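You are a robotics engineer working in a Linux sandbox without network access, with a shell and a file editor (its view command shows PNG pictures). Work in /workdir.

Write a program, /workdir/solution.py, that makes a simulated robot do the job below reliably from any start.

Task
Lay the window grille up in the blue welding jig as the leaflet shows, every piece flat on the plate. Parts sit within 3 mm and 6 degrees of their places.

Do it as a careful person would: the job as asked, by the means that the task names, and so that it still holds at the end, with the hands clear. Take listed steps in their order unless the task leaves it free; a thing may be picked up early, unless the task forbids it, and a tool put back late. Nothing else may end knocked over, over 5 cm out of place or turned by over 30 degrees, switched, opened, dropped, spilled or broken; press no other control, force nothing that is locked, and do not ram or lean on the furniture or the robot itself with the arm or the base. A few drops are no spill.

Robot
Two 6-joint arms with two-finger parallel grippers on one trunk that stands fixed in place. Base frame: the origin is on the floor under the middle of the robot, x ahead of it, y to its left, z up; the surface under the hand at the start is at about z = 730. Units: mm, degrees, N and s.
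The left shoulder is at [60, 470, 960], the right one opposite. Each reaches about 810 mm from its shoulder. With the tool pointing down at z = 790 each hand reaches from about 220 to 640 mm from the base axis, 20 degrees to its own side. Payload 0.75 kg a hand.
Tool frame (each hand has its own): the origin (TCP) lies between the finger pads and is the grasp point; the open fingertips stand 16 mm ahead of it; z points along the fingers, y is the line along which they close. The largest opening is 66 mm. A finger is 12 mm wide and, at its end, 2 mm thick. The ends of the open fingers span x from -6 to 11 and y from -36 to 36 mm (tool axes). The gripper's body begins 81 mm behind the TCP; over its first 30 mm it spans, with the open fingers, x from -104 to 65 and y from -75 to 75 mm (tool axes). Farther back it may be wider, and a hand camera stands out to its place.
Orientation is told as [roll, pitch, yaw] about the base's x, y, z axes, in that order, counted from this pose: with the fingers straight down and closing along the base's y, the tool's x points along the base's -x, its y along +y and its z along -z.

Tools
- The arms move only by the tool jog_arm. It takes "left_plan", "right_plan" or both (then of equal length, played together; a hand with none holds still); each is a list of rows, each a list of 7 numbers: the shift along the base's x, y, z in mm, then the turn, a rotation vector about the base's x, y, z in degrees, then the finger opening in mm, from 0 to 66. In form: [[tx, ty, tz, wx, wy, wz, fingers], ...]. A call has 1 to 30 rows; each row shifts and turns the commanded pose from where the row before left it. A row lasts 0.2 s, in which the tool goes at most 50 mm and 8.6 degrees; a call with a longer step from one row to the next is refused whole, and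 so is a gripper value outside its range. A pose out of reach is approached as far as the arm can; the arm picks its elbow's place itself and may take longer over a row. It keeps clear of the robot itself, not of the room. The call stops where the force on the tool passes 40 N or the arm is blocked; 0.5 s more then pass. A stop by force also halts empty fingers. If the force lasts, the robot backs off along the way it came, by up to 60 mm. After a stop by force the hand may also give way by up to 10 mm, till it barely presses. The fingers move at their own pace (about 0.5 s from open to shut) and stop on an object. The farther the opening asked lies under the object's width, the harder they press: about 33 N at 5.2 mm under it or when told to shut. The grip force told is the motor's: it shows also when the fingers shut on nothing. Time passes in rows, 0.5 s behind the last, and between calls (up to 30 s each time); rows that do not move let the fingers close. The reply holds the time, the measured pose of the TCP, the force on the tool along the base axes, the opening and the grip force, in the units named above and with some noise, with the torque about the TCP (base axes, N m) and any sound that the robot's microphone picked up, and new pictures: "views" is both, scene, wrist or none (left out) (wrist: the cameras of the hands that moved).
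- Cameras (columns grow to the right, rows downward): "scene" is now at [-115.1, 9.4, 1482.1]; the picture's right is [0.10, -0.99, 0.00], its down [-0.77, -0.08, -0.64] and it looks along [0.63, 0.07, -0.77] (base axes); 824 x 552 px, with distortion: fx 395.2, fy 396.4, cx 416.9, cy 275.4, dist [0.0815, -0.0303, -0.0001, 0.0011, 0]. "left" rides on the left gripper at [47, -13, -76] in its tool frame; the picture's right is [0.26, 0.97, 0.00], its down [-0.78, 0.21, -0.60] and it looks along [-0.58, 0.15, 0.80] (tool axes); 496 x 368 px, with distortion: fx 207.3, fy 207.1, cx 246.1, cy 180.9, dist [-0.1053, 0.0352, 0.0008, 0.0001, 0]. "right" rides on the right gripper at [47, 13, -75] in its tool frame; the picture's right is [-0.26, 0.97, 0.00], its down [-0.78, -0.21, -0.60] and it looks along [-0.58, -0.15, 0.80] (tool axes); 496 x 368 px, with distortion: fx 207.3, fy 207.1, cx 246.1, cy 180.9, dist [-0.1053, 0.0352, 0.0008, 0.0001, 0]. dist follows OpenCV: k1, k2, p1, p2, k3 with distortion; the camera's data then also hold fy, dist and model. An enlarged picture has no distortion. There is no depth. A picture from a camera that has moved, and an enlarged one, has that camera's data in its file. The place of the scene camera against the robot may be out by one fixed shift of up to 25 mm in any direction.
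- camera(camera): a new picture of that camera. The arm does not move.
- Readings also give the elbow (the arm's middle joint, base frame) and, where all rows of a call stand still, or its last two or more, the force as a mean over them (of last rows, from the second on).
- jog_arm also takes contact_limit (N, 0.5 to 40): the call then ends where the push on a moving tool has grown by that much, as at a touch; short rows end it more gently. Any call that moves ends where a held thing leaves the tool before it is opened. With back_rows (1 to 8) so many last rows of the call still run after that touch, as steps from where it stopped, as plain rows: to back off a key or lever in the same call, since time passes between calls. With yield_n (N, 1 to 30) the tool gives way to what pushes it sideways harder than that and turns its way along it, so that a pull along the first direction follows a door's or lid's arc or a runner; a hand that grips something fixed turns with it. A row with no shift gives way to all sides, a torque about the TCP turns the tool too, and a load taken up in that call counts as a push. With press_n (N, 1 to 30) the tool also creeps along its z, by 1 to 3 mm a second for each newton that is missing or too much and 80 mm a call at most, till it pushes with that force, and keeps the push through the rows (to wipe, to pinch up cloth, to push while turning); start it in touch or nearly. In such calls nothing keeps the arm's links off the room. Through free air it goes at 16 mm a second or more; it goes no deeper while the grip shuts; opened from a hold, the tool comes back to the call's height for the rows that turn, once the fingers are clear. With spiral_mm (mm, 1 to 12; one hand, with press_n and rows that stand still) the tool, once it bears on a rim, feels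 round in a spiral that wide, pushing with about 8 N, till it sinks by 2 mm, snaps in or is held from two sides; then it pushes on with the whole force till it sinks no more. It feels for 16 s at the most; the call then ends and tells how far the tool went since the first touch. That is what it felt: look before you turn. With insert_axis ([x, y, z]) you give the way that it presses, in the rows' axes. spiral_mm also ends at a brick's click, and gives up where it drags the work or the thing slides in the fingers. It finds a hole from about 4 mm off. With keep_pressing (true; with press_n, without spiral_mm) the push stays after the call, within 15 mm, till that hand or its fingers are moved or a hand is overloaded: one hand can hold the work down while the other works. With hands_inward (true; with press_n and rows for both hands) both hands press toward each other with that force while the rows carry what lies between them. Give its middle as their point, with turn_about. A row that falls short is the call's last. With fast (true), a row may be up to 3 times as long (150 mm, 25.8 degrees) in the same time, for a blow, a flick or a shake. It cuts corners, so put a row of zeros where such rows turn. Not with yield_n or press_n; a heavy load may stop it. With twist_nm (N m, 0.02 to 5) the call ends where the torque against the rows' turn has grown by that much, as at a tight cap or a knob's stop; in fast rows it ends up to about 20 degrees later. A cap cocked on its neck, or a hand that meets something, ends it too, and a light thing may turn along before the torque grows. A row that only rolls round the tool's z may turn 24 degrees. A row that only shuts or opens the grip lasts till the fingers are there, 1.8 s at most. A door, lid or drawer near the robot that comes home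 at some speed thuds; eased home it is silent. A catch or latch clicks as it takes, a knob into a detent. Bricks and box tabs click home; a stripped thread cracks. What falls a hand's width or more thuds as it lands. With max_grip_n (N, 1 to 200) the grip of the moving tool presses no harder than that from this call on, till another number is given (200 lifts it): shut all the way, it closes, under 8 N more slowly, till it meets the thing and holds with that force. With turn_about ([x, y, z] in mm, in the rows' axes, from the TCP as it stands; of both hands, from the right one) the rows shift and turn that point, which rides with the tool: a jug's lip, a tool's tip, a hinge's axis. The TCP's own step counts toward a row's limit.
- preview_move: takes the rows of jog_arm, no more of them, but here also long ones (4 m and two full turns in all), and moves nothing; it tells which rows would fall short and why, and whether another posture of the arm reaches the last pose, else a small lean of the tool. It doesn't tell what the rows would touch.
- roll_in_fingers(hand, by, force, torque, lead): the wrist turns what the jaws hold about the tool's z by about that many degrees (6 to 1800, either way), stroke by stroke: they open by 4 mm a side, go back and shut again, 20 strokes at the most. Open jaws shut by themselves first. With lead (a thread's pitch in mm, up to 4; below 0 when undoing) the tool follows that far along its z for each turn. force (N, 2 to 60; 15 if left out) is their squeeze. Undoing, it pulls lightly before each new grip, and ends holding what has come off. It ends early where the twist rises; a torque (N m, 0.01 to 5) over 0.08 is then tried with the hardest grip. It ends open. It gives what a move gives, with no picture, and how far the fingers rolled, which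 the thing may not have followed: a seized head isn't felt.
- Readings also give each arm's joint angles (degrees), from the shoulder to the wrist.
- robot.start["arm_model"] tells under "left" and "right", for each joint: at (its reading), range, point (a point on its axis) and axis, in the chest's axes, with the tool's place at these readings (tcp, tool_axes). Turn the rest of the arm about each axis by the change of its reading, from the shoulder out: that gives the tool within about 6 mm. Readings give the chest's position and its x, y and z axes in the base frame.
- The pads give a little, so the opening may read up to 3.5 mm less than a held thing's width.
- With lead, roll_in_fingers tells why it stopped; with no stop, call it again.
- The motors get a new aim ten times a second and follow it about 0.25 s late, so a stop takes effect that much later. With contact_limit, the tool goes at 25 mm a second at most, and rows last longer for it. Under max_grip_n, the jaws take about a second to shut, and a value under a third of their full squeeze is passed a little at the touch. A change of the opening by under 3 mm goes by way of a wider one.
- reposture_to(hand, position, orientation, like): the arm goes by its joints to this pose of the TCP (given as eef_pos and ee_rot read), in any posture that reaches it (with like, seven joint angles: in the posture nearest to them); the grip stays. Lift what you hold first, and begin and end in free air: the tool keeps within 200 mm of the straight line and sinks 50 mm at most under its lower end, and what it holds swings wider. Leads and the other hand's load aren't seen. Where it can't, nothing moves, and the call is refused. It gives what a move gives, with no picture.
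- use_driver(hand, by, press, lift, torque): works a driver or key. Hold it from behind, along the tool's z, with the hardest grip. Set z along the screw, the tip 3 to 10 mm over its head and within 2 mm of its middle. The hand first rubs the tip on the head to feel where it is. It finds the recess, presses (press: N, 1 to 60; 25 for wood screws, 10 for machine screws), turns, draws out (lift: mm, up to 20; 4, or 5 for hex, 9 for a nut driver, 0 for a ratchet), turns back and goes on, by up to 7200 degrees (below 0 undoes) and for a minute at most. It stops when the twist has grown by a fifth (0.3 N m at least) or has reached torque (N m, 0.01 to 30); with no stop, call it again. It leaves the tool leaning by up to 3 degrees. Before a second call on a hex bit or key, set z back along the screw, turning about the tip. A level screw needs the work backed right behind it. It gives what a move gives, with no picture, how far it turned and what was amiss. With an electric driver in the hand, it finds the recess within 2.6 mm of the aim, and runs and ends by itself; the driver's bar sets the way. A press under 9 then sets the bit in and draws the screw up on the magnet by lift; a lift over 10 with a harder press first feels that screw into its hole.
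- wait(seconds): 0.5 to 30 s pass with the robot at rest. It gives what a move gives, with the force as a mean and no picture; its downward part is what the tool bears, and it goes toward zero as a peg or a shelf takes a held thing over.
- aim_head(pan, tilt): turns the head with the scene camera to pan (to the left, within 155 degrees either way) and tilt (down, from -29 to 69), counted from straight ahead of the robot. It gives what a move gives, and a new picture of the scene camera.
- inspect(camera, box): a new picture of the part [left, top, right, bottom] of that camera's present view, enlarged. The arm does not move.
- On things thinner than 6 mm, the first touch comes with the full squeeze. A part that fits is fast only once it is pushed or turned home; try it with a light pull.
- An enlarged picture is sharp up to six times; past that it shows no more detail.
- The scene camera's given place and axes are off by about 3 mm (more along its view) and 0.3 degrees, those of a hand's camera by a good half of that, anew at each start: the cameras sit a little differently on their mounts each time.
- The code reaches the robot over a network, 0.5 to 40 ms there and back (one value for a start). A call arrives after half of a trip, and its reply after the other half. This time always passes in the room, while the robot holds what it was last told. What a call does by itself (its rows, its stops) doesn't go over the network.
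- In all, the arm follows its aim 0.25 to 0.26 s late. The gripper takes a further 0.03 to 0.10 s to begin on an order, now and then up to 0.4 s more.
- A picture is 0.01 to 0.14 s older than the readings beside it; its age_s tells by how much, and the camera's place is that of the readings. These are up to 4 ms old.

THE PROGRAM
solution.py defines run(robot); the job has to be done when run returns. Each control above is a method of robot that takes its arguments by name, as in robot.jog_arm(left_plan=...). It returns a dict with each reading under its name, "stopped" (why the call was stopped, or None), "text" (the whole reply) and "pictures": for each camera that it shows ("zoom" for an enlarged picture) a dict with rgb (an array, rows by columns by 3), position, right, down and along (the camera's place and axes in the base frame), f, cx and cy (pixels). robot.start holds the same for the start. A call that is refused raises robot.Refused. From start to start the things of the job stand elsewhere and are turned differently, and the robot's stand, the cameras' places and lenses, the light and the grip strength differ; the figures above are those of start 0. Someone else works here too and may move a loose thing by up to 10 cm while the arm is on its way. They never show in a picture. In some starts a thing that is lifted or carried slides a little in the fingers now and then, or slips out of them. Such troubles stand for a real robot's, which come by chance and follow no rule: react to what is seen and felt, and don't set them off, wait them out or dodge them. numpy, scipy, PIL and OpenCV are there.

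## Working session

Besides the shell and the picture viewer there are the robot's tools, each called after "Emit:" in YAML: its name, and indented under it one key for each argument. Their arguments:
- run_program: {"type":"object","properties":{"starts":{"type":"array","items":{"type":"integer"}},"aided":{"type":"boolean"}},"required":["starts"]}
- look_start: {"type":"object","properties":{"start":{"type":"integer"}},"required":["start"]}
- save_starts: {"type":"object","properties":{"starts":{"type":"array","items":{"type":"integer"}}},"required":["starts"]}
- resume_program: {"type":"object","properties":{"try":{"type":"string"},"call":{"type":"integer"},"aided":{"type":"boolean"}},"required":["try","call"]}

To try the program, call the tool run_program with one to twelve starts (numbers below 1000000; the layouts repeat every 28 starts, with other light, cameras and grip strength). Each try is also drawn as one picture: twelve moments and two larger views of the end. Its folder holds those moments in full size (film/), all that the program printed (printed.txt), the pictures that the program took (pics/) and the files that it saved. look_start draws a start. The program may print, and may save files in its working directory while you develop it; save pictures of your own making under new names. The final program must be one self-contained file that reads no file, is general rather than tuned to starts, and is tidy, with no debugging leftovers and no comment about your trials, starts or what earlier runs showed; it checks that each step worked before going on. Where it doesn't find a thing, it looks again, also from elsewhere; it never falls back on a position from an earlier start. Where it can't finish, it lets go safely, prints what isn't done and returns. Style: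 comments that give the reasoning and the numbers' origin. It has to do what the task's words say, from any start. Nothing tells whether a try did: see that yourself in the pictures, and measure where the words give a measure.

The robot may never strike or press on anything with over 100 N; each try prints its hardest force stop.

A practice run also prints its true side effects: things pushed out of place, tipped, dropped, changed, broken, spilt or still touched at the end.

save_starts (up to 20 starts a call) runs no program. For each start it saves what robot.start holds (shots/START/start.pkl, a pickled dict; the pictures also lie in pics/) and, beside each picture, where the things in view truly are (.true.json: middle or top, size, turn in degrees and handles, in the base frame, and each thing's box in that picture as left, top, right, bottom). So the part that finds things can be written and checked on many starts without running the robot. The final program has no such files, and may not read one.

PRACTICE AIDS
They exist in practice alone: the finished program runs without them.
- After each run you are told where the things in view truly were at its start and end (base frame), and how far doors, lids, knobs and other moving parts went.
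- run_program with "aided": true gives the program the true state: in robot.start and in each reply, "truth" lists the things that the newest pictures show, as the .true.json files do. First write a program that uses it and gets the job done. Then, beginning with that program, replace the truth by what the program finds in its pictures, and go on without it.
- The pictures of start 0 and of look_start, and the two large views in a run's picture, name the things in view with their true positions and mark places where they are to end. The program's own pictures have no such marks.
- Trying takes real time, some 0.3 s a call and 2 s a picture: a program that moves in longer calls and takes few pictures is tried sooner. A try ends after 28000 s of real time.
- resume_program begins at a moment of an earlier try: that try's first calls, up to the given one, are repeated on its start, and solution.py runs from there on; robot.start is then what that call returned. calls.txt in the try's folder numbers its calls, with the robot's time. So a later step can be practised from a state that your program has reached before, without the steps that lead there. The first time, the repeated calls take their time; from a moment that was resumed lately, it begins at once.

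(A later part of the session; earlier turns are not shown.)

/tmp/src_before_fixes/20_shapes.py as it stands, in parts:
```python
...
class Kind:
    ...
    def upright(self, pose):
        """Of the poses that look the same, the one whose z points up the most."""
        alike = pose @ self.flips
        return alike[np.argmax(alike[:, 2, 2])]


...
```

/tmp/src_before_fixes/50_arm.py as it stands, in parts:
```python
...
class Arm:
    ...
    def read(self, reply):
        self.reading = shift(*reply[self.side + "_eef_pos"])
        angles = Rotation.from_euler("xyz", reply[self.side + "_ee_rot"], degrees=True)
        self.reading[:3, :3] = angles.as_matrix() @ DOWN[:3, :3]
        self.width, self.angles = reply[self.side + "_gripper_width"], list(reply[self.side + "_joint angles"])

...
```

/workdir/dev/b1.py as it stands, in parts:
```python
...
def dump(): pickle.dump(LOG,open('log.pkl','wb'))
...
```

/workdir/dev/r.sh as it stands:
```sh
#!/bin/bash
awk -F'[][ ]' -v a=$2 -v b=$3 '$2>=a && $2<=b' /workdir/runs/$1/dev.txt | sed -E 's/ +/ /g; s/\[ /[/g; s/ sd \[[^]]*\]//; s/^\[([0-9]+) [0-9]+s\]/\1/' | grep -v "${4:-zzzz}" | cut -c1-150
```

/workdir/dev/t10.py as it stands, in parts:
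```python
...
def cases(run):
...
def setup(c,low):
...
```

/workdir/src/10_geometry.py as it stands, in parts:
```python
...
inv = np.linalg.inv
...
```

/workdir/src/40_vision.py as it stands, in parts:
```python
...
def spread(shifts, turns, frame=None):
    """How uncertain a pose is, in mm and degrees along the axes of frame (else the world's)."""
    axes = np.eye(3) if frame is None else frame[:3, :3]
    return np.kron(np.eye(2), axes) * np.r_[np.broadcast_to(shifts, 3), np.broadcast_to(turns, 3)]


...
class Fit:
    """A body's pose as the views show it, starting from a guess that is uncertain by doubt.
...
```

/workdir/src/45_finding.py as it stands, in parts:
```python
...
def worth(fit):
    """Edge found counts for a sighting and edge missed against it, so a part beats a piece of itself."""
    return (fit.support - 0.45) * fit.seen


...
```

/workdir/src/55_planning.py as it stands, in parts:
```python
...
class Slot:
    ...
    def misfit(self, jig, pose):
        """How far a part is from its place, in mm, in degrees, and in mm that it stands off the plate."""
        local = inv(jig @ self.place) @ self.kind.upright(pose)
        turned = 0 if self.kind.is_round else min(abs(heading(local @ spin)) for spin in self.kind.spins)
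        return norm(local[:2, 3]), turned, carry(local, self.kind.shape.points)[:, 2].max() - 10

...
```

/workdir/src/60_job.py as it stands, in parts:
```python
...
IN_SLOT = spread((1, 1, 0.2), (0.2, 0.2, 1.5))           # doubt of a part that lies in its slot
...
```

```bash
cd /workdir && dev/r.sh 028_start94 495 545 "travel\|jig: hand" | cut -c1-170 | head -60; echo ------; dev/r.sh 028_start95 150 200 "jig: hand" | cut -c1-170 | head -60
```

```text
497 fit before grasp s [84] seen 305 d [2.0 0.0 -2.9 -0.4 -0.7 -0.5] #81
498 slide 1 miss [-2.2 -1.7 -1.6 0.1 0.2 -0.2] F [-16.8 2.1 2.6] w 35.0
499 slide 1 miss [-1.8 -1.6 -0.5 0.1 0.3 -0.0] F [4.9 -0.8 2.3] w 35.0
500 slide 1 miss [1.5 -2.1 1.7 0.1 -0.2 0.1] F [-5.9 2.3 2.4] w 35.0
501 slide 1 miss [-0.5 -1.1 -0.5 0.1 0.0 0.0] F [-15.8 4.0 2.5] w 35.0
502 slide 1 miss [-1.1 -0.0 -0.3 0.1 0.2 -0.3] F [4.3 -0.2 1.8] w 35.0
503 slide 1 miss [-1.3 2.1 -1.0 -0.1 0.1 -0.2] F [-12.0 2.6 2.9] w 35.0
504 slide 1 miss [1.3 1.8 1.2 -0.1 -0.2 0.3] F [-1.8 0.7 3.2] w 35.0
505 fingers 0 -> 19.3 grip 33.1
507 fit grasp s [86] seen 185 d [0.2 0.5 -0.3 0.4 0.3 0.5] #82
507 tip in part [2.3 -0.2 -3.9] roll 0.3 lean -35.4
507 LAY left BAR [-36.6 0.0] side [0.0 1.0] q [-65.0 75.1 31.9 43.1 62.3 -82.1]
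511 fit grasp s [58 0] seen 185 d [9.4 -0.4 2.7 7.3 -6.2 -2.3] #83
511 tip in part [-7.9 -0.8 -5.0] roll -6.7 lean -29.1
511 in hand: off [-0.5 -9.9 42.6 -10.2 -7.4 -2.8] top 58.0
512 slide 1 miss [0.7 0.4 1.0 -0.1 -0.1 0.1] F [8.7 -19.0 -5.1] w 19.3
513 slide 1 miss [0.6 -0.7 2.0 -0.2 -0.1 0.1] F [-1.5 1.4 2.4] w 19.3
514 slide 1 miss [-0.3 -0.5 -0.2 -0.0 0.1 -0.2] F [-5.4 12.1 1.8] w 19.3
515 slide 1 miss [-0.7 0.5 -0.7 0.3 0.2 -0.2] F [-0.6 0.9 1.9] w 19.3
516 slide 1 miss [0.0 -0.3 0.8 -0.2 -0.1 -0.1] F [-7.8 16.4 3.0] w 19.3
517 slide 3 miss [1.3 -0.3 1.1 0.0 -0.3 0.0] F [-9.7 17.7 1.9] w 19.3
518 slide 1 miss [-2.7 2.5 -9.7 0.7 0.7 0.2] F [-4.1 8.0 7.8] w 19.3
520 fit grasp s [55 22] seen 220 d [0.7 0.2 -1.4 0.2 4.4 0.1] #84
520 tip in part [-8.2 -0.9 -4.3] roll -7.1 lean -33.5
520 in hand: off [-2.1 -2.6 9.3 3.7 0.6 0.0] top 15.3
521 slide 1 miss [-1.1 0.5 0.9 0.1 0.1 -0.1] F [9.0 -15.7 -5.5] w 19.3
523 fit grasp s [51 50] seen 202 d [0.6 0.0 -0.0 0.3 0.1 0.0] #85
523 tip in part [-8.8 -1.0 -4.3] roll -7.4 lean -33.6
523 in hand: off [1.2 -0.6 10.0 3.8 0.3 0.1] top 16.3
524 slide 1 miss [-2.9 3.3 -8.7 0.7 0.9 0.2] F [-5.7 14.1 9.4] w 19.3
526 TROUBLE the square-cut tube does not show in the hand
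526 fit last s [51 21] seen 270 d [-5.7 0.9 -2.4 -4.3 4.4 1.8] #86
527 PUTTING left roll -7
529 fit grasp s [53] seen 172 d [-2.8 0.4 -1.2 0.4 5.4 1.9] #87
529 tip in part [-5.7 -1.2 -3.6] roll -7.8 lean -39.0
530 slide 1 miss [0.1 -0.4 1.9 0.0 -0.0 -0.4] F [-5.0 5.5 3.0] w 19.3
531 slide 1 miss [0.2 0.2 -0.8 0.1 -0.0 -0.0] F [-4.2 4.0 2.8] w 19.3
532 fingers 33.3 -> 33.1 grip 0.1
533 PUT BAR(421,190,770 y1 t0)
543 survey jig [428.2 -12.5 772.4 0.1 0.1 90.5] 14 OVAL(339,-297,769 y143 t16) HOOP(531,-326,771 y-145 t0) HOOP(616,-476,768 y-50 t25) SQUARE(713,-356
543 slots [13 6 8 17 16 15 17 12 6]
543 checkpoint
543 PICK left BAR(405,189,770 y-0 t1) roll 0 lean -35 w20 open 35 tip [0.0 0.0 -3.0] q [-31.4 69.9 46.9 -16.0 95.0 152.6]
------
151 fit grasp s [71 80] seen 762 d [-0.0 -0.1 0.0 0.1 1.2 -0.0] #11
151 tip in part [-0.3 -0.2 -4.7] roll -2.0 lean 4.6
151 in hand: off [0.0 -1.6 -0.6 1.5 -0.3 0.0] top 1.3
151 LEAD True
152 fingers 33.7 -> 33.4 grip 0.0
157 travel miss [0.5 -0.4 -1.3 -0.1 0.4 -0.2]
158 fit laid s [77 87] seen 985 d [0.5 0.0 -0.8 0.1 0.2 -0.0] #12
158 fit laid s [77 88] seen 1000 d [0.4 0.1 -6.1 0.3 1.6 0.1] #13
158 RESULT LONG ok [0.5 0.0 -0.5] [0.0 -0.5 -0.8]
158 checkpoint
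158 PICK left LONG(734,375,763 y-109 t2) roll 20 lean 10 w20 open 38 tip [0.0 1.0 -0.6] q [-11.4 78.6 25.0 9.2 53.2 93.1]
159 travel miss [1.8 0.4 2.9 -0.1 -0.6 0.1]
161 fit before grasp s [86] seen 510 d [1.1 0.7 -1.3 2.3 1.9 0.6] #14
162 slide 1 miss [1.1 -0.1 -0.7 0.0 -0.1 0.0] F [-19.4 5.5 2.0] w 38.6
163 slide 1 miss [-0.6 -0.2 -0.9 0.1 -0.0 -0.1] F [-6.4 1.7 1.7] w 38.6
164 slide 1 miss [-0.5 0.3 -7.9 -0.1 0.7 -0.3] F [-3.2 0.5 4.7] w 38.6
165 TROUBLE the arm was stopped: out of reach
165 fit last s [86] seen 510 d [1.1 0.7 -1.3 2.3 1.9 0.6] #15
169 travel miss [0.2 0.6 -1.5 -0.0 0.5 0.1]
176 survey jig [427.2 11.8 764.5 0.1 0.1 89.6] 14 BAR(521,311,763 y90 t0) BAR(642,307,763 y-79 t0) SHORT(574,311,763 y-90 t0) SHORT(355,264,760 y-51 t
176 slots [12 24 8 15 3 5 5 5 4 5 4 3 2]
176 checkpoint
176 PICK left LONG(734,374,763 y-109 t2) roll 20 lean 5 w20 open 38 tip [0.0 1.0 -1.0] q [-9.6 78.9 23.9 2.1 54.4 98.9]
177 travel miss [1.6 -0.2 3.2 0.0 -0.4 -0.3]
179 fit before grasp s [84] seen 498 d [1.4 0.7 -2.2 2.4 1.8 0.7] #16
180 slide 1 miss [1.1 1.3 -0.7 -0.3 -0.0 0.1] F [-19.5 4.8 0.9] w 38.5
181 slide 1 miss [1.1 2.2 -0.7 0.2 -0.2 0.2] F [-21.2 3.2 3.2] w 38.5
182 slide 1 miss [-1.4 0.7 -4.9 0.0 0.4 0.1] F [-23.6 4.0 3.9] w 38.5
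183 slide 1 miss [2.1 0.5 7.6 0.1 -0.4 0.2] F [8.4 -1.8 1.1] w 38.5
184 slide 1 miss [-6.0 -0.2 -18.5 -0.1 1.6 -0.2] F [-9.8 1.7 6.1] w 38.5
185 TROUBLE the arm was stopped: out of reach
185 fit last s [84] seen 498 d [1.4 0.7 -2.2 2.4 1.8 0.7] #17
189 travel miss [0.4 0.7 -1.2 0.1 0.5 0.2]
196 survey jig [427.2 11.8 764.5 0.1 0.1 89.6] 14 BAR(521,311,763 y90 t0) BAR(642,307,763 y-79 t0) SHORT(574,311,763 y-90 t0) SHORT(355,264,760 y-51 t
196 slots [13 24 7 16 3 4 5 5 3 5 4 2 3]
196 checkpoint
196 PICK RAKE left LONG(733,375,763 y-109 t2) slant 48 pull [-83.2 22.3] tip [-52.9 44.9 -2.3] q [-2.7 78.1 36.2 -26.7 19.6 35.5]
197 travel miss [1.1 1.3 2.8 -0.0 -0.5 0.3]
199 fit before grasp s [86] seen 152 d [-1.1 0.3 -2.3 0.1 0.7 -0.4] #18
200 slide 1 miss [0.6 1.5 -0.0 0.0 0.0 0.2] F [4.1 -0.9 2.0] w 3.0
```

View /workdir/runs/028_start94/f083.jpg

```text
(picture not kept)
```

```bash
cd /workdir && sed -n '/^class Fit/,$p' src/40_vision.py; cat dev/t10.py; cat dev/dbg.py; cat dev/go.sh
```

```text
class Fit:
    """A body's pose as the views show it, starting from a guess that is uncertain by doubt.

    support is the share of its visible edges that lie on edges of the pictures (of each picture:
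    supports), seen their length in mm, and covariance what is left of the doubt.
    """

    def __init__(self, body, guess, doubt, views, search=True):
        self.body, self.guess, self.doubt, self.views = body, guess, doubt, views
        self.spacing = np.clip(max(shape.radius for shape, _ in body) / 18, 1.5, 2.5)
        self.settle(self.search() if search else np.zeros(6))

    def search(self):
        """Tries thousands of poses at random, in ever closer swarms round the best so far."""
        marks = [view.marks(self.body, self.guess, self.spacing) for view in self.views]
        picks = [RANDOM.permutation(len(points))[:140] for points, _ in marks]
        total = sum(map(len, picks))
        best = np.zeros((1, 6))
        if total < 8:
            return best[0]
        stray = norm(np.r_[self.doubt[:3].ravel(), np.radians(self.doubt[3:].ravel()) * 40]) / 2
        for scale, count in ((1.0, 2500), (0.45, 1200), (0.22, 700), (0.1, 500)):
            tries = best[RANDOM.integers(len(best), size=count)] + scale * RANDOM.normal(size=(count, 6))
            tries = np.r_[best, tries]
            poses = scattered(self.guess, tries @ self.doubt.T)
            score = -0.004 * (tries ** 2).sum(1)
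            for view, (points, tangents), pick in zip(self.views, marks, picks):
                if len(pick):
                    pixel = norm(carry(self.guess, points).mean(0) - view.pose[:3, 3]) / view.f
                    blur = min((2, 5, 12), key=lambda b: abs(np.log(b * pixel / (0.55 * scale * stray))))
                    score += view.match(points[pick], tangents[pick], poses, blur) * len(pick) / total
            best = tries[np.argsort(-score)[:count // 60]]
        return best[0]

    def settle(self, state):
        """Weighted least squares on the nearest edges, with an ever shorter reach."""
        for i, reach in enumerate((1.2, 0.8, 0.55, 0.4, 0.3)):
            pose = nudged(self.guess, self.doubt @ state)
            if i % 2 == 0:
                marks = [view.marks(self.body, pose, self.spacing) for view in self.views]
            normal, pull, hits = np.eye(6), -state, []
            for view, (points, tangents) in zip(self.views, marks):
                if len(points) == 0:
                    hits.append(np.zeros(0))
                    continue
                offset, strength, slope, pixel = view.offsets(points, tangents, pose, reach)
                error = np.hypot(0.2, 0.4 * pixel)
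                hit = strength / (1 + (offset / np.maximum(1.3 * reach, 2 * error)) ** 4)
                # Errors go together over some 15 mm of an edge, so so much counts as one reading.
                slope = slope @ self.doubt
                weighted = slope.T * hit * self.spacing / 15 / error ** 2
                normal, pull = normal + weighted @ slope, pull + weighted @ offset
                hits.append(hit)
            state = state + np.linalg.solve(normal, pull)
        self.pose = nudged(self.guess, self.doubt @ state)
        self.covariance = self.doubt @ inv(normal) @ self.doubt.T
        self.supports = [hit @ shares(tangents) if len(hit) else 0 for hit, (_, tangents) in zip(hits, marks)]
        counts = np.array([len(hit) for hit in hits])
        self.seen, self.support = counts.sum() * self.spacing, counts @ self.supports / max(counts.sum(), 1)
        self.surprise = norm(state)

    def error(self, direction):
        """The standard deviation of the position along a direction."""
        return np.sqrt(direction @ self.covariance[:3, :3] @ direction)


def given_pose(picture):
    """The camera's pose as the picture tells it."""
    pose = shift(*picture["position"])
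    pose[:3, :3] = Rotation.from_matrix(np.array([picture[k] for k in ("right", "down", "along")]).T).as_matrix()
    return pose


def stitched(pictures):
    """Enlargements from one camera pose, joined into one wide picture."""
    f = np.mean([p["f"] for p in pictures])
    spans = np.array([(np.array([[0, 0], p["rgb"].shape[1::-1]]) - [p["cx"], p["cy"]]) * f / p["f"] for p in pictures])
    low = spans[:, 0].min(0)
    size = tuple((spans[:, 1].max(0) - low).astype(int))
    total, weights = 0, 0
    for p, span in zip(pictures, spans):
        warp = np.c_[np.eye(2) * f / p["f"], span[0] - low]
        rows, columns = (np.minimum(np.arange(n) + 1, n - np.arange(n)) for n in p["rgb"].shape[:2])
        weight = cv2.warpAffine(np.minimum.outer(rows, columns).astype(np.float32), warp, size)[..., None] + 1e-4
        total = total + weight * cv2.warpAffine(p["rgb"], warp, size, flags=cv2.INTER_CUBIC,
                                                borderMode=cv2.BORDER_REPLICATE)
        weights = weights + weight
    return dict(pictures[0], rgb=(total / weights).astype(np.uint8), f=f, cx=-low[0], cy=-low[1])
import re
from multiprocessing import Pool
KN={v:[k for k in KINDS if k.name==n][0] for n,v in SH.items()}
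def cases(run):
    ck=None; out=[]; first=True
    for l in open(run+'/dev.txt'):
        n=int(l[1:l.index(' ')])
        if 'checkpoint' in l: ck=n
        m=re.search(r'LAY (\w+) (\w+) \[\s*(\S+)\s+(\S+)\]',l)
        if m: side,kind,xy=m[1],m[2],(float(m[3]),float(m[4]))
        m=re.search(r'fingers \S+ -> (\S+)',l)
        if m: w=float(m[1])
        m=re.search(r'fit laid.*#(\d+)',l)
        if m:
            if first: out.append((run,ck,side,kind,xy,w,int(m[1])))
            first=not first
    return out
def setup(c,low):
    run,ck,side,kind,xy,w,n=c
    j=load_ck(run+'/ck%d.pkl'%ck); arm=[a for a in j.arms if a.side==side][0]
    slot=min((s for s in SLOTS if s.kind is KN[kind]),key=lambda s:norm(s.place[:2,3]-xy))
    views,guess,_,_=load_f(run+'/f%03d.pkl'%n)
    jig=guess@inv(slot.place)
    body=placed(JIG,shift(z=-low))+[(p.kind.shape,inv(j.jig)@p.pose) for p in j.parts if j.in_place(p)]
    tool=views[0].pose@inv(arm.mount); arm.width=w; arm.reading=forward(side,arm.solve(tool))
    views[0].cover=placed(finger_body(w),tool)+placed(body,jig)
    views[1].cover=placed(body,jig)+([] if slot.kind.is_tube else arm.body())
    return j,slot,jig,views
def one(c):
    res=[]
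    for low in (0,1):
        j,slot,jig,views=setup(c,low); k=slot.kind; place=jig@slot.place
        fits=[Fit(k.body,place,IN_SLOT,views),Fit(k.body,shift(z=5)@place,spread((3,3,5),3 if k.is_tube else 6),views)]
        for f in fits:
            P=k.upright(f.pose); z=carry(inv(jig)@P,k.shape.points)[:,2]
            res+= [f.support,*slot.misfit(jig,P),z.min(),*(inv(jig)@P)[:2,3]-slot.place[:2,3]]
    return c,res
if __name__=='__main__':
    cs=[c for r in sorted(glob.glob('runs/02[5-8]_start*')) for c in cases(r)]
    print(len(cs))
    R=Pool(4).map(one,cs); pickle.dump(R,open('/tmp/t10.pkl','wb'))
import json,pickle,time,sys,glob,os
from scipy.optimize import least_squares
np.set_printoptions(suppress=True,precision=2,linewidth=200,floatmode='fixed',sign=' ')
def overlay(view,items,scale=1,im=None):
    if im is None: im=cv2.resize(view.rgb[:,:,::-1],None,fx=scale,fy=scale,interpolation=cv2.INTER_CUBIC)
    for body,pose,col in items:
        p,t=view.marks(body,pose,2.0)
        if len(p)==0: continue
        for u in (view.pixels(carry(pose,p))+.5)*scale-.5: cv2.circle(im,(int(round(u[0]*8)),int(round(u[1]*8))),6,col,-1,cv2.LINE_AA,3)
    return im
def truth(s):
    return json.load(open(f'/workdir/shots/{s%28}/pics/000_scene.true.json'))['things']
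class Fake: pass
def fake_world(s):
    rb=Fake(); rb.start=pickle.load(open(f'/workdir/shots/{s}/start.pkl','rb'))
    arms=[Arm(rb,sd) for sd in('left','right')]
    tr=truth(s); T=lambda t:shift(*t['centre'])@turn(z=t['yaw'])
    jig=T([t for t in tr if t['name']=='welding jig'][0])
    b=[t for t in tr if t['name']=='white job board']; board=shift(563,b[0]['centre'][1] if b else 10,742)@turn(z=90)
    parts=[Part(k,T(t)) for t in tr for k in KINDS if k.name==t['name']]
    return arms,jig,board,parts
import io
def load_ck(path):
    class U(pickle.Unpickler):
        def persistent_load(s,i): return None if i=='robot' else KINDS[int(i[1:])] if i[0]=='k' else SLOTS[int(i[1:])] if i[0]=='s' else globals()[i[1:]]
        def find_class(s,m,n): return globals()[n] if n in('Job','Arm','Part','Head','View') else super().find_class(m,n)
    return U(open(path,'rb')).load()
def load_f(path):
    L=pickle.load(open(path,'rb')); return [View(d,d['pose']) for d in L[:-3]],L[-3],L[-2],L[-1]
def load_pic(path):
    d=json.load(open(path[:-4]+'.json')); d['rgb']=cv2.imread(path)[:,:,::-1].copy(); return d
def survey_view(folder):
    P=stitched([load_pic(f) for f in sorted(glob.glob(folder+'/pics/*_zoom.png'))[:6]]); return View(P,given_pose(P))
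SH={'long mitred tube':'LONG','short mitred tube':'SHORT','square-cut tube':'BAR','brass square':'SQUARE','round hoop':'HOOP','brass oval':'OVAL'}
#!/bin/bash
# usage: go.sh test.py args : runs a test with all src modules loaded
t=$1; shift; cat /workdir/src/[0-9]*.py /workdir/dev/dbg.py $t > /tmp/_go_$$.py; PYTHONPATH=$PYTHONPATH:/workdir/dev python3 /tmp/_go_$$.py "$@"; rm /tmp/_go_$$.py
```

```bash
cd /workdir && grep -n "def worth" -A6 src/4*.py && cat > dev/t11.py <<'EOF'
exec(open('/workdir/dev/t10.py').read().split("def one")[0])
def one(c):
    j,slot,jig,views=setup(c,0); k=slot.kind; place=jig@slot.place; res=[]
    for f in [Fit(k.body,place,IN_SLOT,views),Fit(k.body,place,spread((3,3,0.2),(0.2,0.2,3)),views)]:
        P=k.upright(f.pose)
        res+=[f.support,worth(f),*slot.misfit(jig,P),*(inv(jig)@P)[:2,3]-slot.place[:2,3]]
    return c,res
if __name__=='__main__':
    cs=[c for r in sorted(glob.glob('runs/02[5-8]_start*')) for c in cases(r)]
    R=Pool(2).map(one,cs); pickle.dump(R,open('/tmp/t11.pkl','wb'))
    A=np.array([r for c,r in R])
    for c,r in R:
        if abs(r[2]-r[9])>0.5 or r[2]>1.9 or r[0]<0.55: print(c[0][5:],c[3],c[6],np.array(r[:7]),np.array(r[7:]))
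EOF
time dev/go.sh dev/t11.py
```

```text
src/45_finding.py:149:def worth(fit):
src/45_finding.py-150-    """Edge found counts for a sighting and edge missed against it, so a part beats a piece of itself."""
src/45_finding.py-151-    return (fit.support - 0.45) * fit.seen
src/45_finding.py-152-
src/45_finding.py-153-
src/45_finding.py-154-def sightings(view, kind, ground, region, rolls):
src/45_finding.py-155-    """Fits of one kind of part wherever it might lie, rolled over by each of these angles."""
025_start60 SQUARE 91 [  0.54  51.29   0.97   1.75   0.11   0.92   0.31] [ 0.53 44.42  1.55  0.66 -0.15  1.52 -0.29]
025_start60 SQUARE 97 [  0.69 109.19   2.01   0.64   0.13  -0.87   1.81] [  0.69 109.09   2.08   0.70   0.17  -0.90   1.87]
025_start60 HOOP 113 [  0.76 123.80   1.90   0.00   0.32  -0.35   1.87] [  0.76 121.24   1.93   0.00   0.29  -0.33   1.90]
025_start60 HOOP 125 [ 0.64 71.89  3.40  0.00 -0.00  0.26  3.39] [  0.64  74.41   3.47   0.00   0.01   0.29   3.45]
025_start61 SHORT 32 [  0.66 175.62   0.50   0.01  -0.17  -0.04  -0.50] [  0.68 195.88   1.13   0.02  -0.18  -0.03  -1.13]
025_start61 HOOP 99 [ 0.70 87.86  2.85  0.00 -0.10  0.69  2.76] [ 0.70 89.23  2.90  0.00 -0.08  0.68  2.82]
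025_start71 LONG 11 [  0.65 234.11   1.98   0.20  -0.19   1.96   0.24] [  0.65 238.49   2.07   0.19  -0.17   2.06   0.24]
025_start71 BAR 42 [  0.66 167.94   0.31   0.77   0.35  -0.16  -0.27] [  0.78 237.53   0.85   0.30  -0.87  -0.81  -0.26]
025_start71 HOOP 90 [ 0.58 57.39  1.38  0.00 -0.08  0.25  1.36] [  0.61  71.38   3.15   0.00   0.23   0.80   3.04]
025_start75 SHORT 39 [  0.74 260.99   2.63   0.06  -0.24  -0.63   2.55] [  0.72 238.96   2.99   0.07  -0.18  -0.63   2.92]
025_start75 SQUARE 96 [  0.71 101.37   2.84   1.25   0.05  -0.99   2.66] [  0.70 101.66   2.92   1.31   0.10  -1.03   2.73]
025_start77 SHORT 35 [  0.64 151.22   0.71   0.17   0.01  -0.71  -0.00] [  0.63 147.71   1.28   0.16   0.03  -0.71  -1.07]
025_start77 SQUARE 94 [ 0.68 95.01  2.81  1.37  0.10 -0.68  2.73] [ 0.68 94.22  2.89  1.46  0.15 -0.71  2.80]
025_start77 HOOP 114 [  0.85 137.45   2.43   0.00   0.32  -0.13   2.42] [  0.85 138.27   2.45   0.00   0.31  -0.13   2.44]
025_start77 HOOP 120 [  0.71 127.42   3.19   0.00   0.17  -0.57  -3.14] [  0.70 124.32   3.23   0.00   0.16  -0.58  -3.18]
025_start77 HOOP 141 [ 0.61 60.39  2.53  0.00  0.21 -1.09  2.28] [ 0.55 34.96  4.06  0.00 -0.06 -1.46  3.79]
025_start77 HOOP 150 [  0.56  55.21   2.10   0.00   0.22   0.62   2.01] [  0.57  61.68   2.11   0.00   0.22   0.61   2.02]
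026_start58 BAR 51 [  0.63 142.64   0.43   0.03   0.04  -0.32  -0.28] [  0.62 133.58   1.62   0.01   0.36  -0.32  -1.59]
026_start72 SQUARE 70 [ 0.69 86.91  2.18  0.45  0.08 -1.08  1.90] [ 0.69 88.15  2.25  0.48  0.12 -1.12  1.96]
026_start73 SHORT 33 [  0.60 136.87   0.28   0.31  -0.06  -0.28  -0.02] [  0.72 222.82   1.07   0.31   0.03  -0.27   1.03]
026_start73 SQUARE 69 [ 0.65 82.26  2.68  1.08  0.16 -1.06  2.46] [ 0.65 83.86  2.78  1.15  0.23 -1.12  2.55]
026_start73 OVAL 115 [  0.85 190.64   1.35   0.49   0.68  -0.45  -1.27] [  0.78 157.54   0.67   2.31  -0.12  -0.66  -0.06]
026_start76 SHORT 50 [ 0.52 62.04  0.48  0.02 -0.13  0.41 -0.26] [ 0.52 68.33  0.56  0.02 -0.13  0.41 -0.38]
026_start76 SQUARE 72 [ 0.60 86.84  2.08  2.04 -0.02  0.62  1.99] [ 0.60 85.48  2.12  2.09 -0.01  0.62  2.02]
026_start78 SHORT 34 [  0.69 206.66   0.39   0.01  -0.06   0.23  -0.31] [  0.73 242.59   1.95   0.01  -0.15   0.24   1.94]
026_start78 SQUARE 72 [  0.67 100.74   2.34   1.19   0.08  -0.84   2.18] [  0.67 102.24   2.41   1.26   0.12  -0.88   2.24]
027_start84 SHORT 45 [ 0.53 72.20  0.01  0.05 -0.21  0.01 -0.00] [ 0.56 96.01  1.12  0.06 -0.11  0.02  1.12]
027_start84 SQUARE 74 [ 0.52 38.14  1.09  0.37  0.13 -0.06 -1.08] [ 0.52 37.52  1.12  0.45  0.11 -0.07 -1.12]
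027_start84 SQUARE 86 [  0.55  53.68   2.62   0.19   0.04   0.35   2.60] [  0.56  61.39   2.72   0.32   0.10   0.35   2.69]
027_start85 HOOP 85 [ 0.55 47.96  0.68  0.00 -0.01 -0.48  0.47] [ 0.56 53.32  0.70  0.00  0.01 -0.57  0.40]
027_start92 LONG 12 [  0.71 278.04   3.22   0.11  -0.25   3.12   0.81] [  0.70 272.72   3.57   0.08  -0.14   3.48   0.80]
028_start102 SHORT 33 [  0.48  25.57   1.10   0.54   0.07   0.49   0.98] [  0.37 -72.34   2.39   0.03  -0.30   1.75  -1.63]
028_start102 SQUARE 61 [ 0.50 30.34  1.13  1.35 -0.19  0.71  0.89] [ 0.51 35.26  1.13  1.87 -0.19  0.72  0.87]
028_start94 SHORT 59 [  0.64 170.29   0.50   0.13  -0.13  -0.27  -0.42] [  0.68 204.92   2.39   0.09  -0.20  -0.25   2.38]
028_start94 SQUARE 109 [ 0.71 68.02  2.65  1.79 -0.03  0.34  2.63] [  0.72  69.65   2.81   1.78   0.03   0.27   2.80]
028_start94 HOOP 122 [ 0.52 42.38  0.11  0.00  0.04 -0.11 -0.02] [ 0.52 45.01  0.12  0.00  0.05 -0.09 -0.07]
028_start95 SHORT 50 [ 0.54 83.29  0.58  0.18 -0.03  0.53 -0.23] [ 0.54 82.08  0.58  0.17 -0.03  0.53 -0.25]
028_start96 BAR 70 [   0.70  188.25    0.24    0.16    0.33    0.23    0.07] [   0.63  134.42    1.03    0.15    0.16    0.24    1.01]
028_start96 SQUARE 78 [ 0.51 32.75  1.21  0.01 -0.11  0.27  1.18] [ 0.58 75.69  1.54  0.80  0.03 -0.04  1.53]
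028_start96 OVAL 114 [  0.92 183.44   0.93   0.83   0.62   0.44  -0.81] [  0.81 139.06   0.16   2.93  -0.06   0.15   0.06]
028_start98 LONG 16 [  0.67 249.94   2.95   0.25  -0.18   2.93   0.34] [  0.68 265.50   3.22   0.17  -0.16   3.21   0.30]
028_start98 LONG 26 [  0.71 305.44   3.27   0.03  -0.23   3.27  -0.03] [  0.72 294.96   3.80   0.03   0.02   3.80  -0.06]
028_start98 LONG 33 [  0.66 240.18   2.98   0.21  -0.20   2.96   0.30] [  0.67 254.95   3.13   0.20  -0.19   3.11   0.30]
028_start98 HOOP 117 [  0.74  68.06   3.50   0.00   0.00   1.60   3.11] [  0.73  64.81   3.68   0.00   0.07   1.78   3.22]
real	1m7.752s
user	2m4.608s
sys	0m3.017s
```

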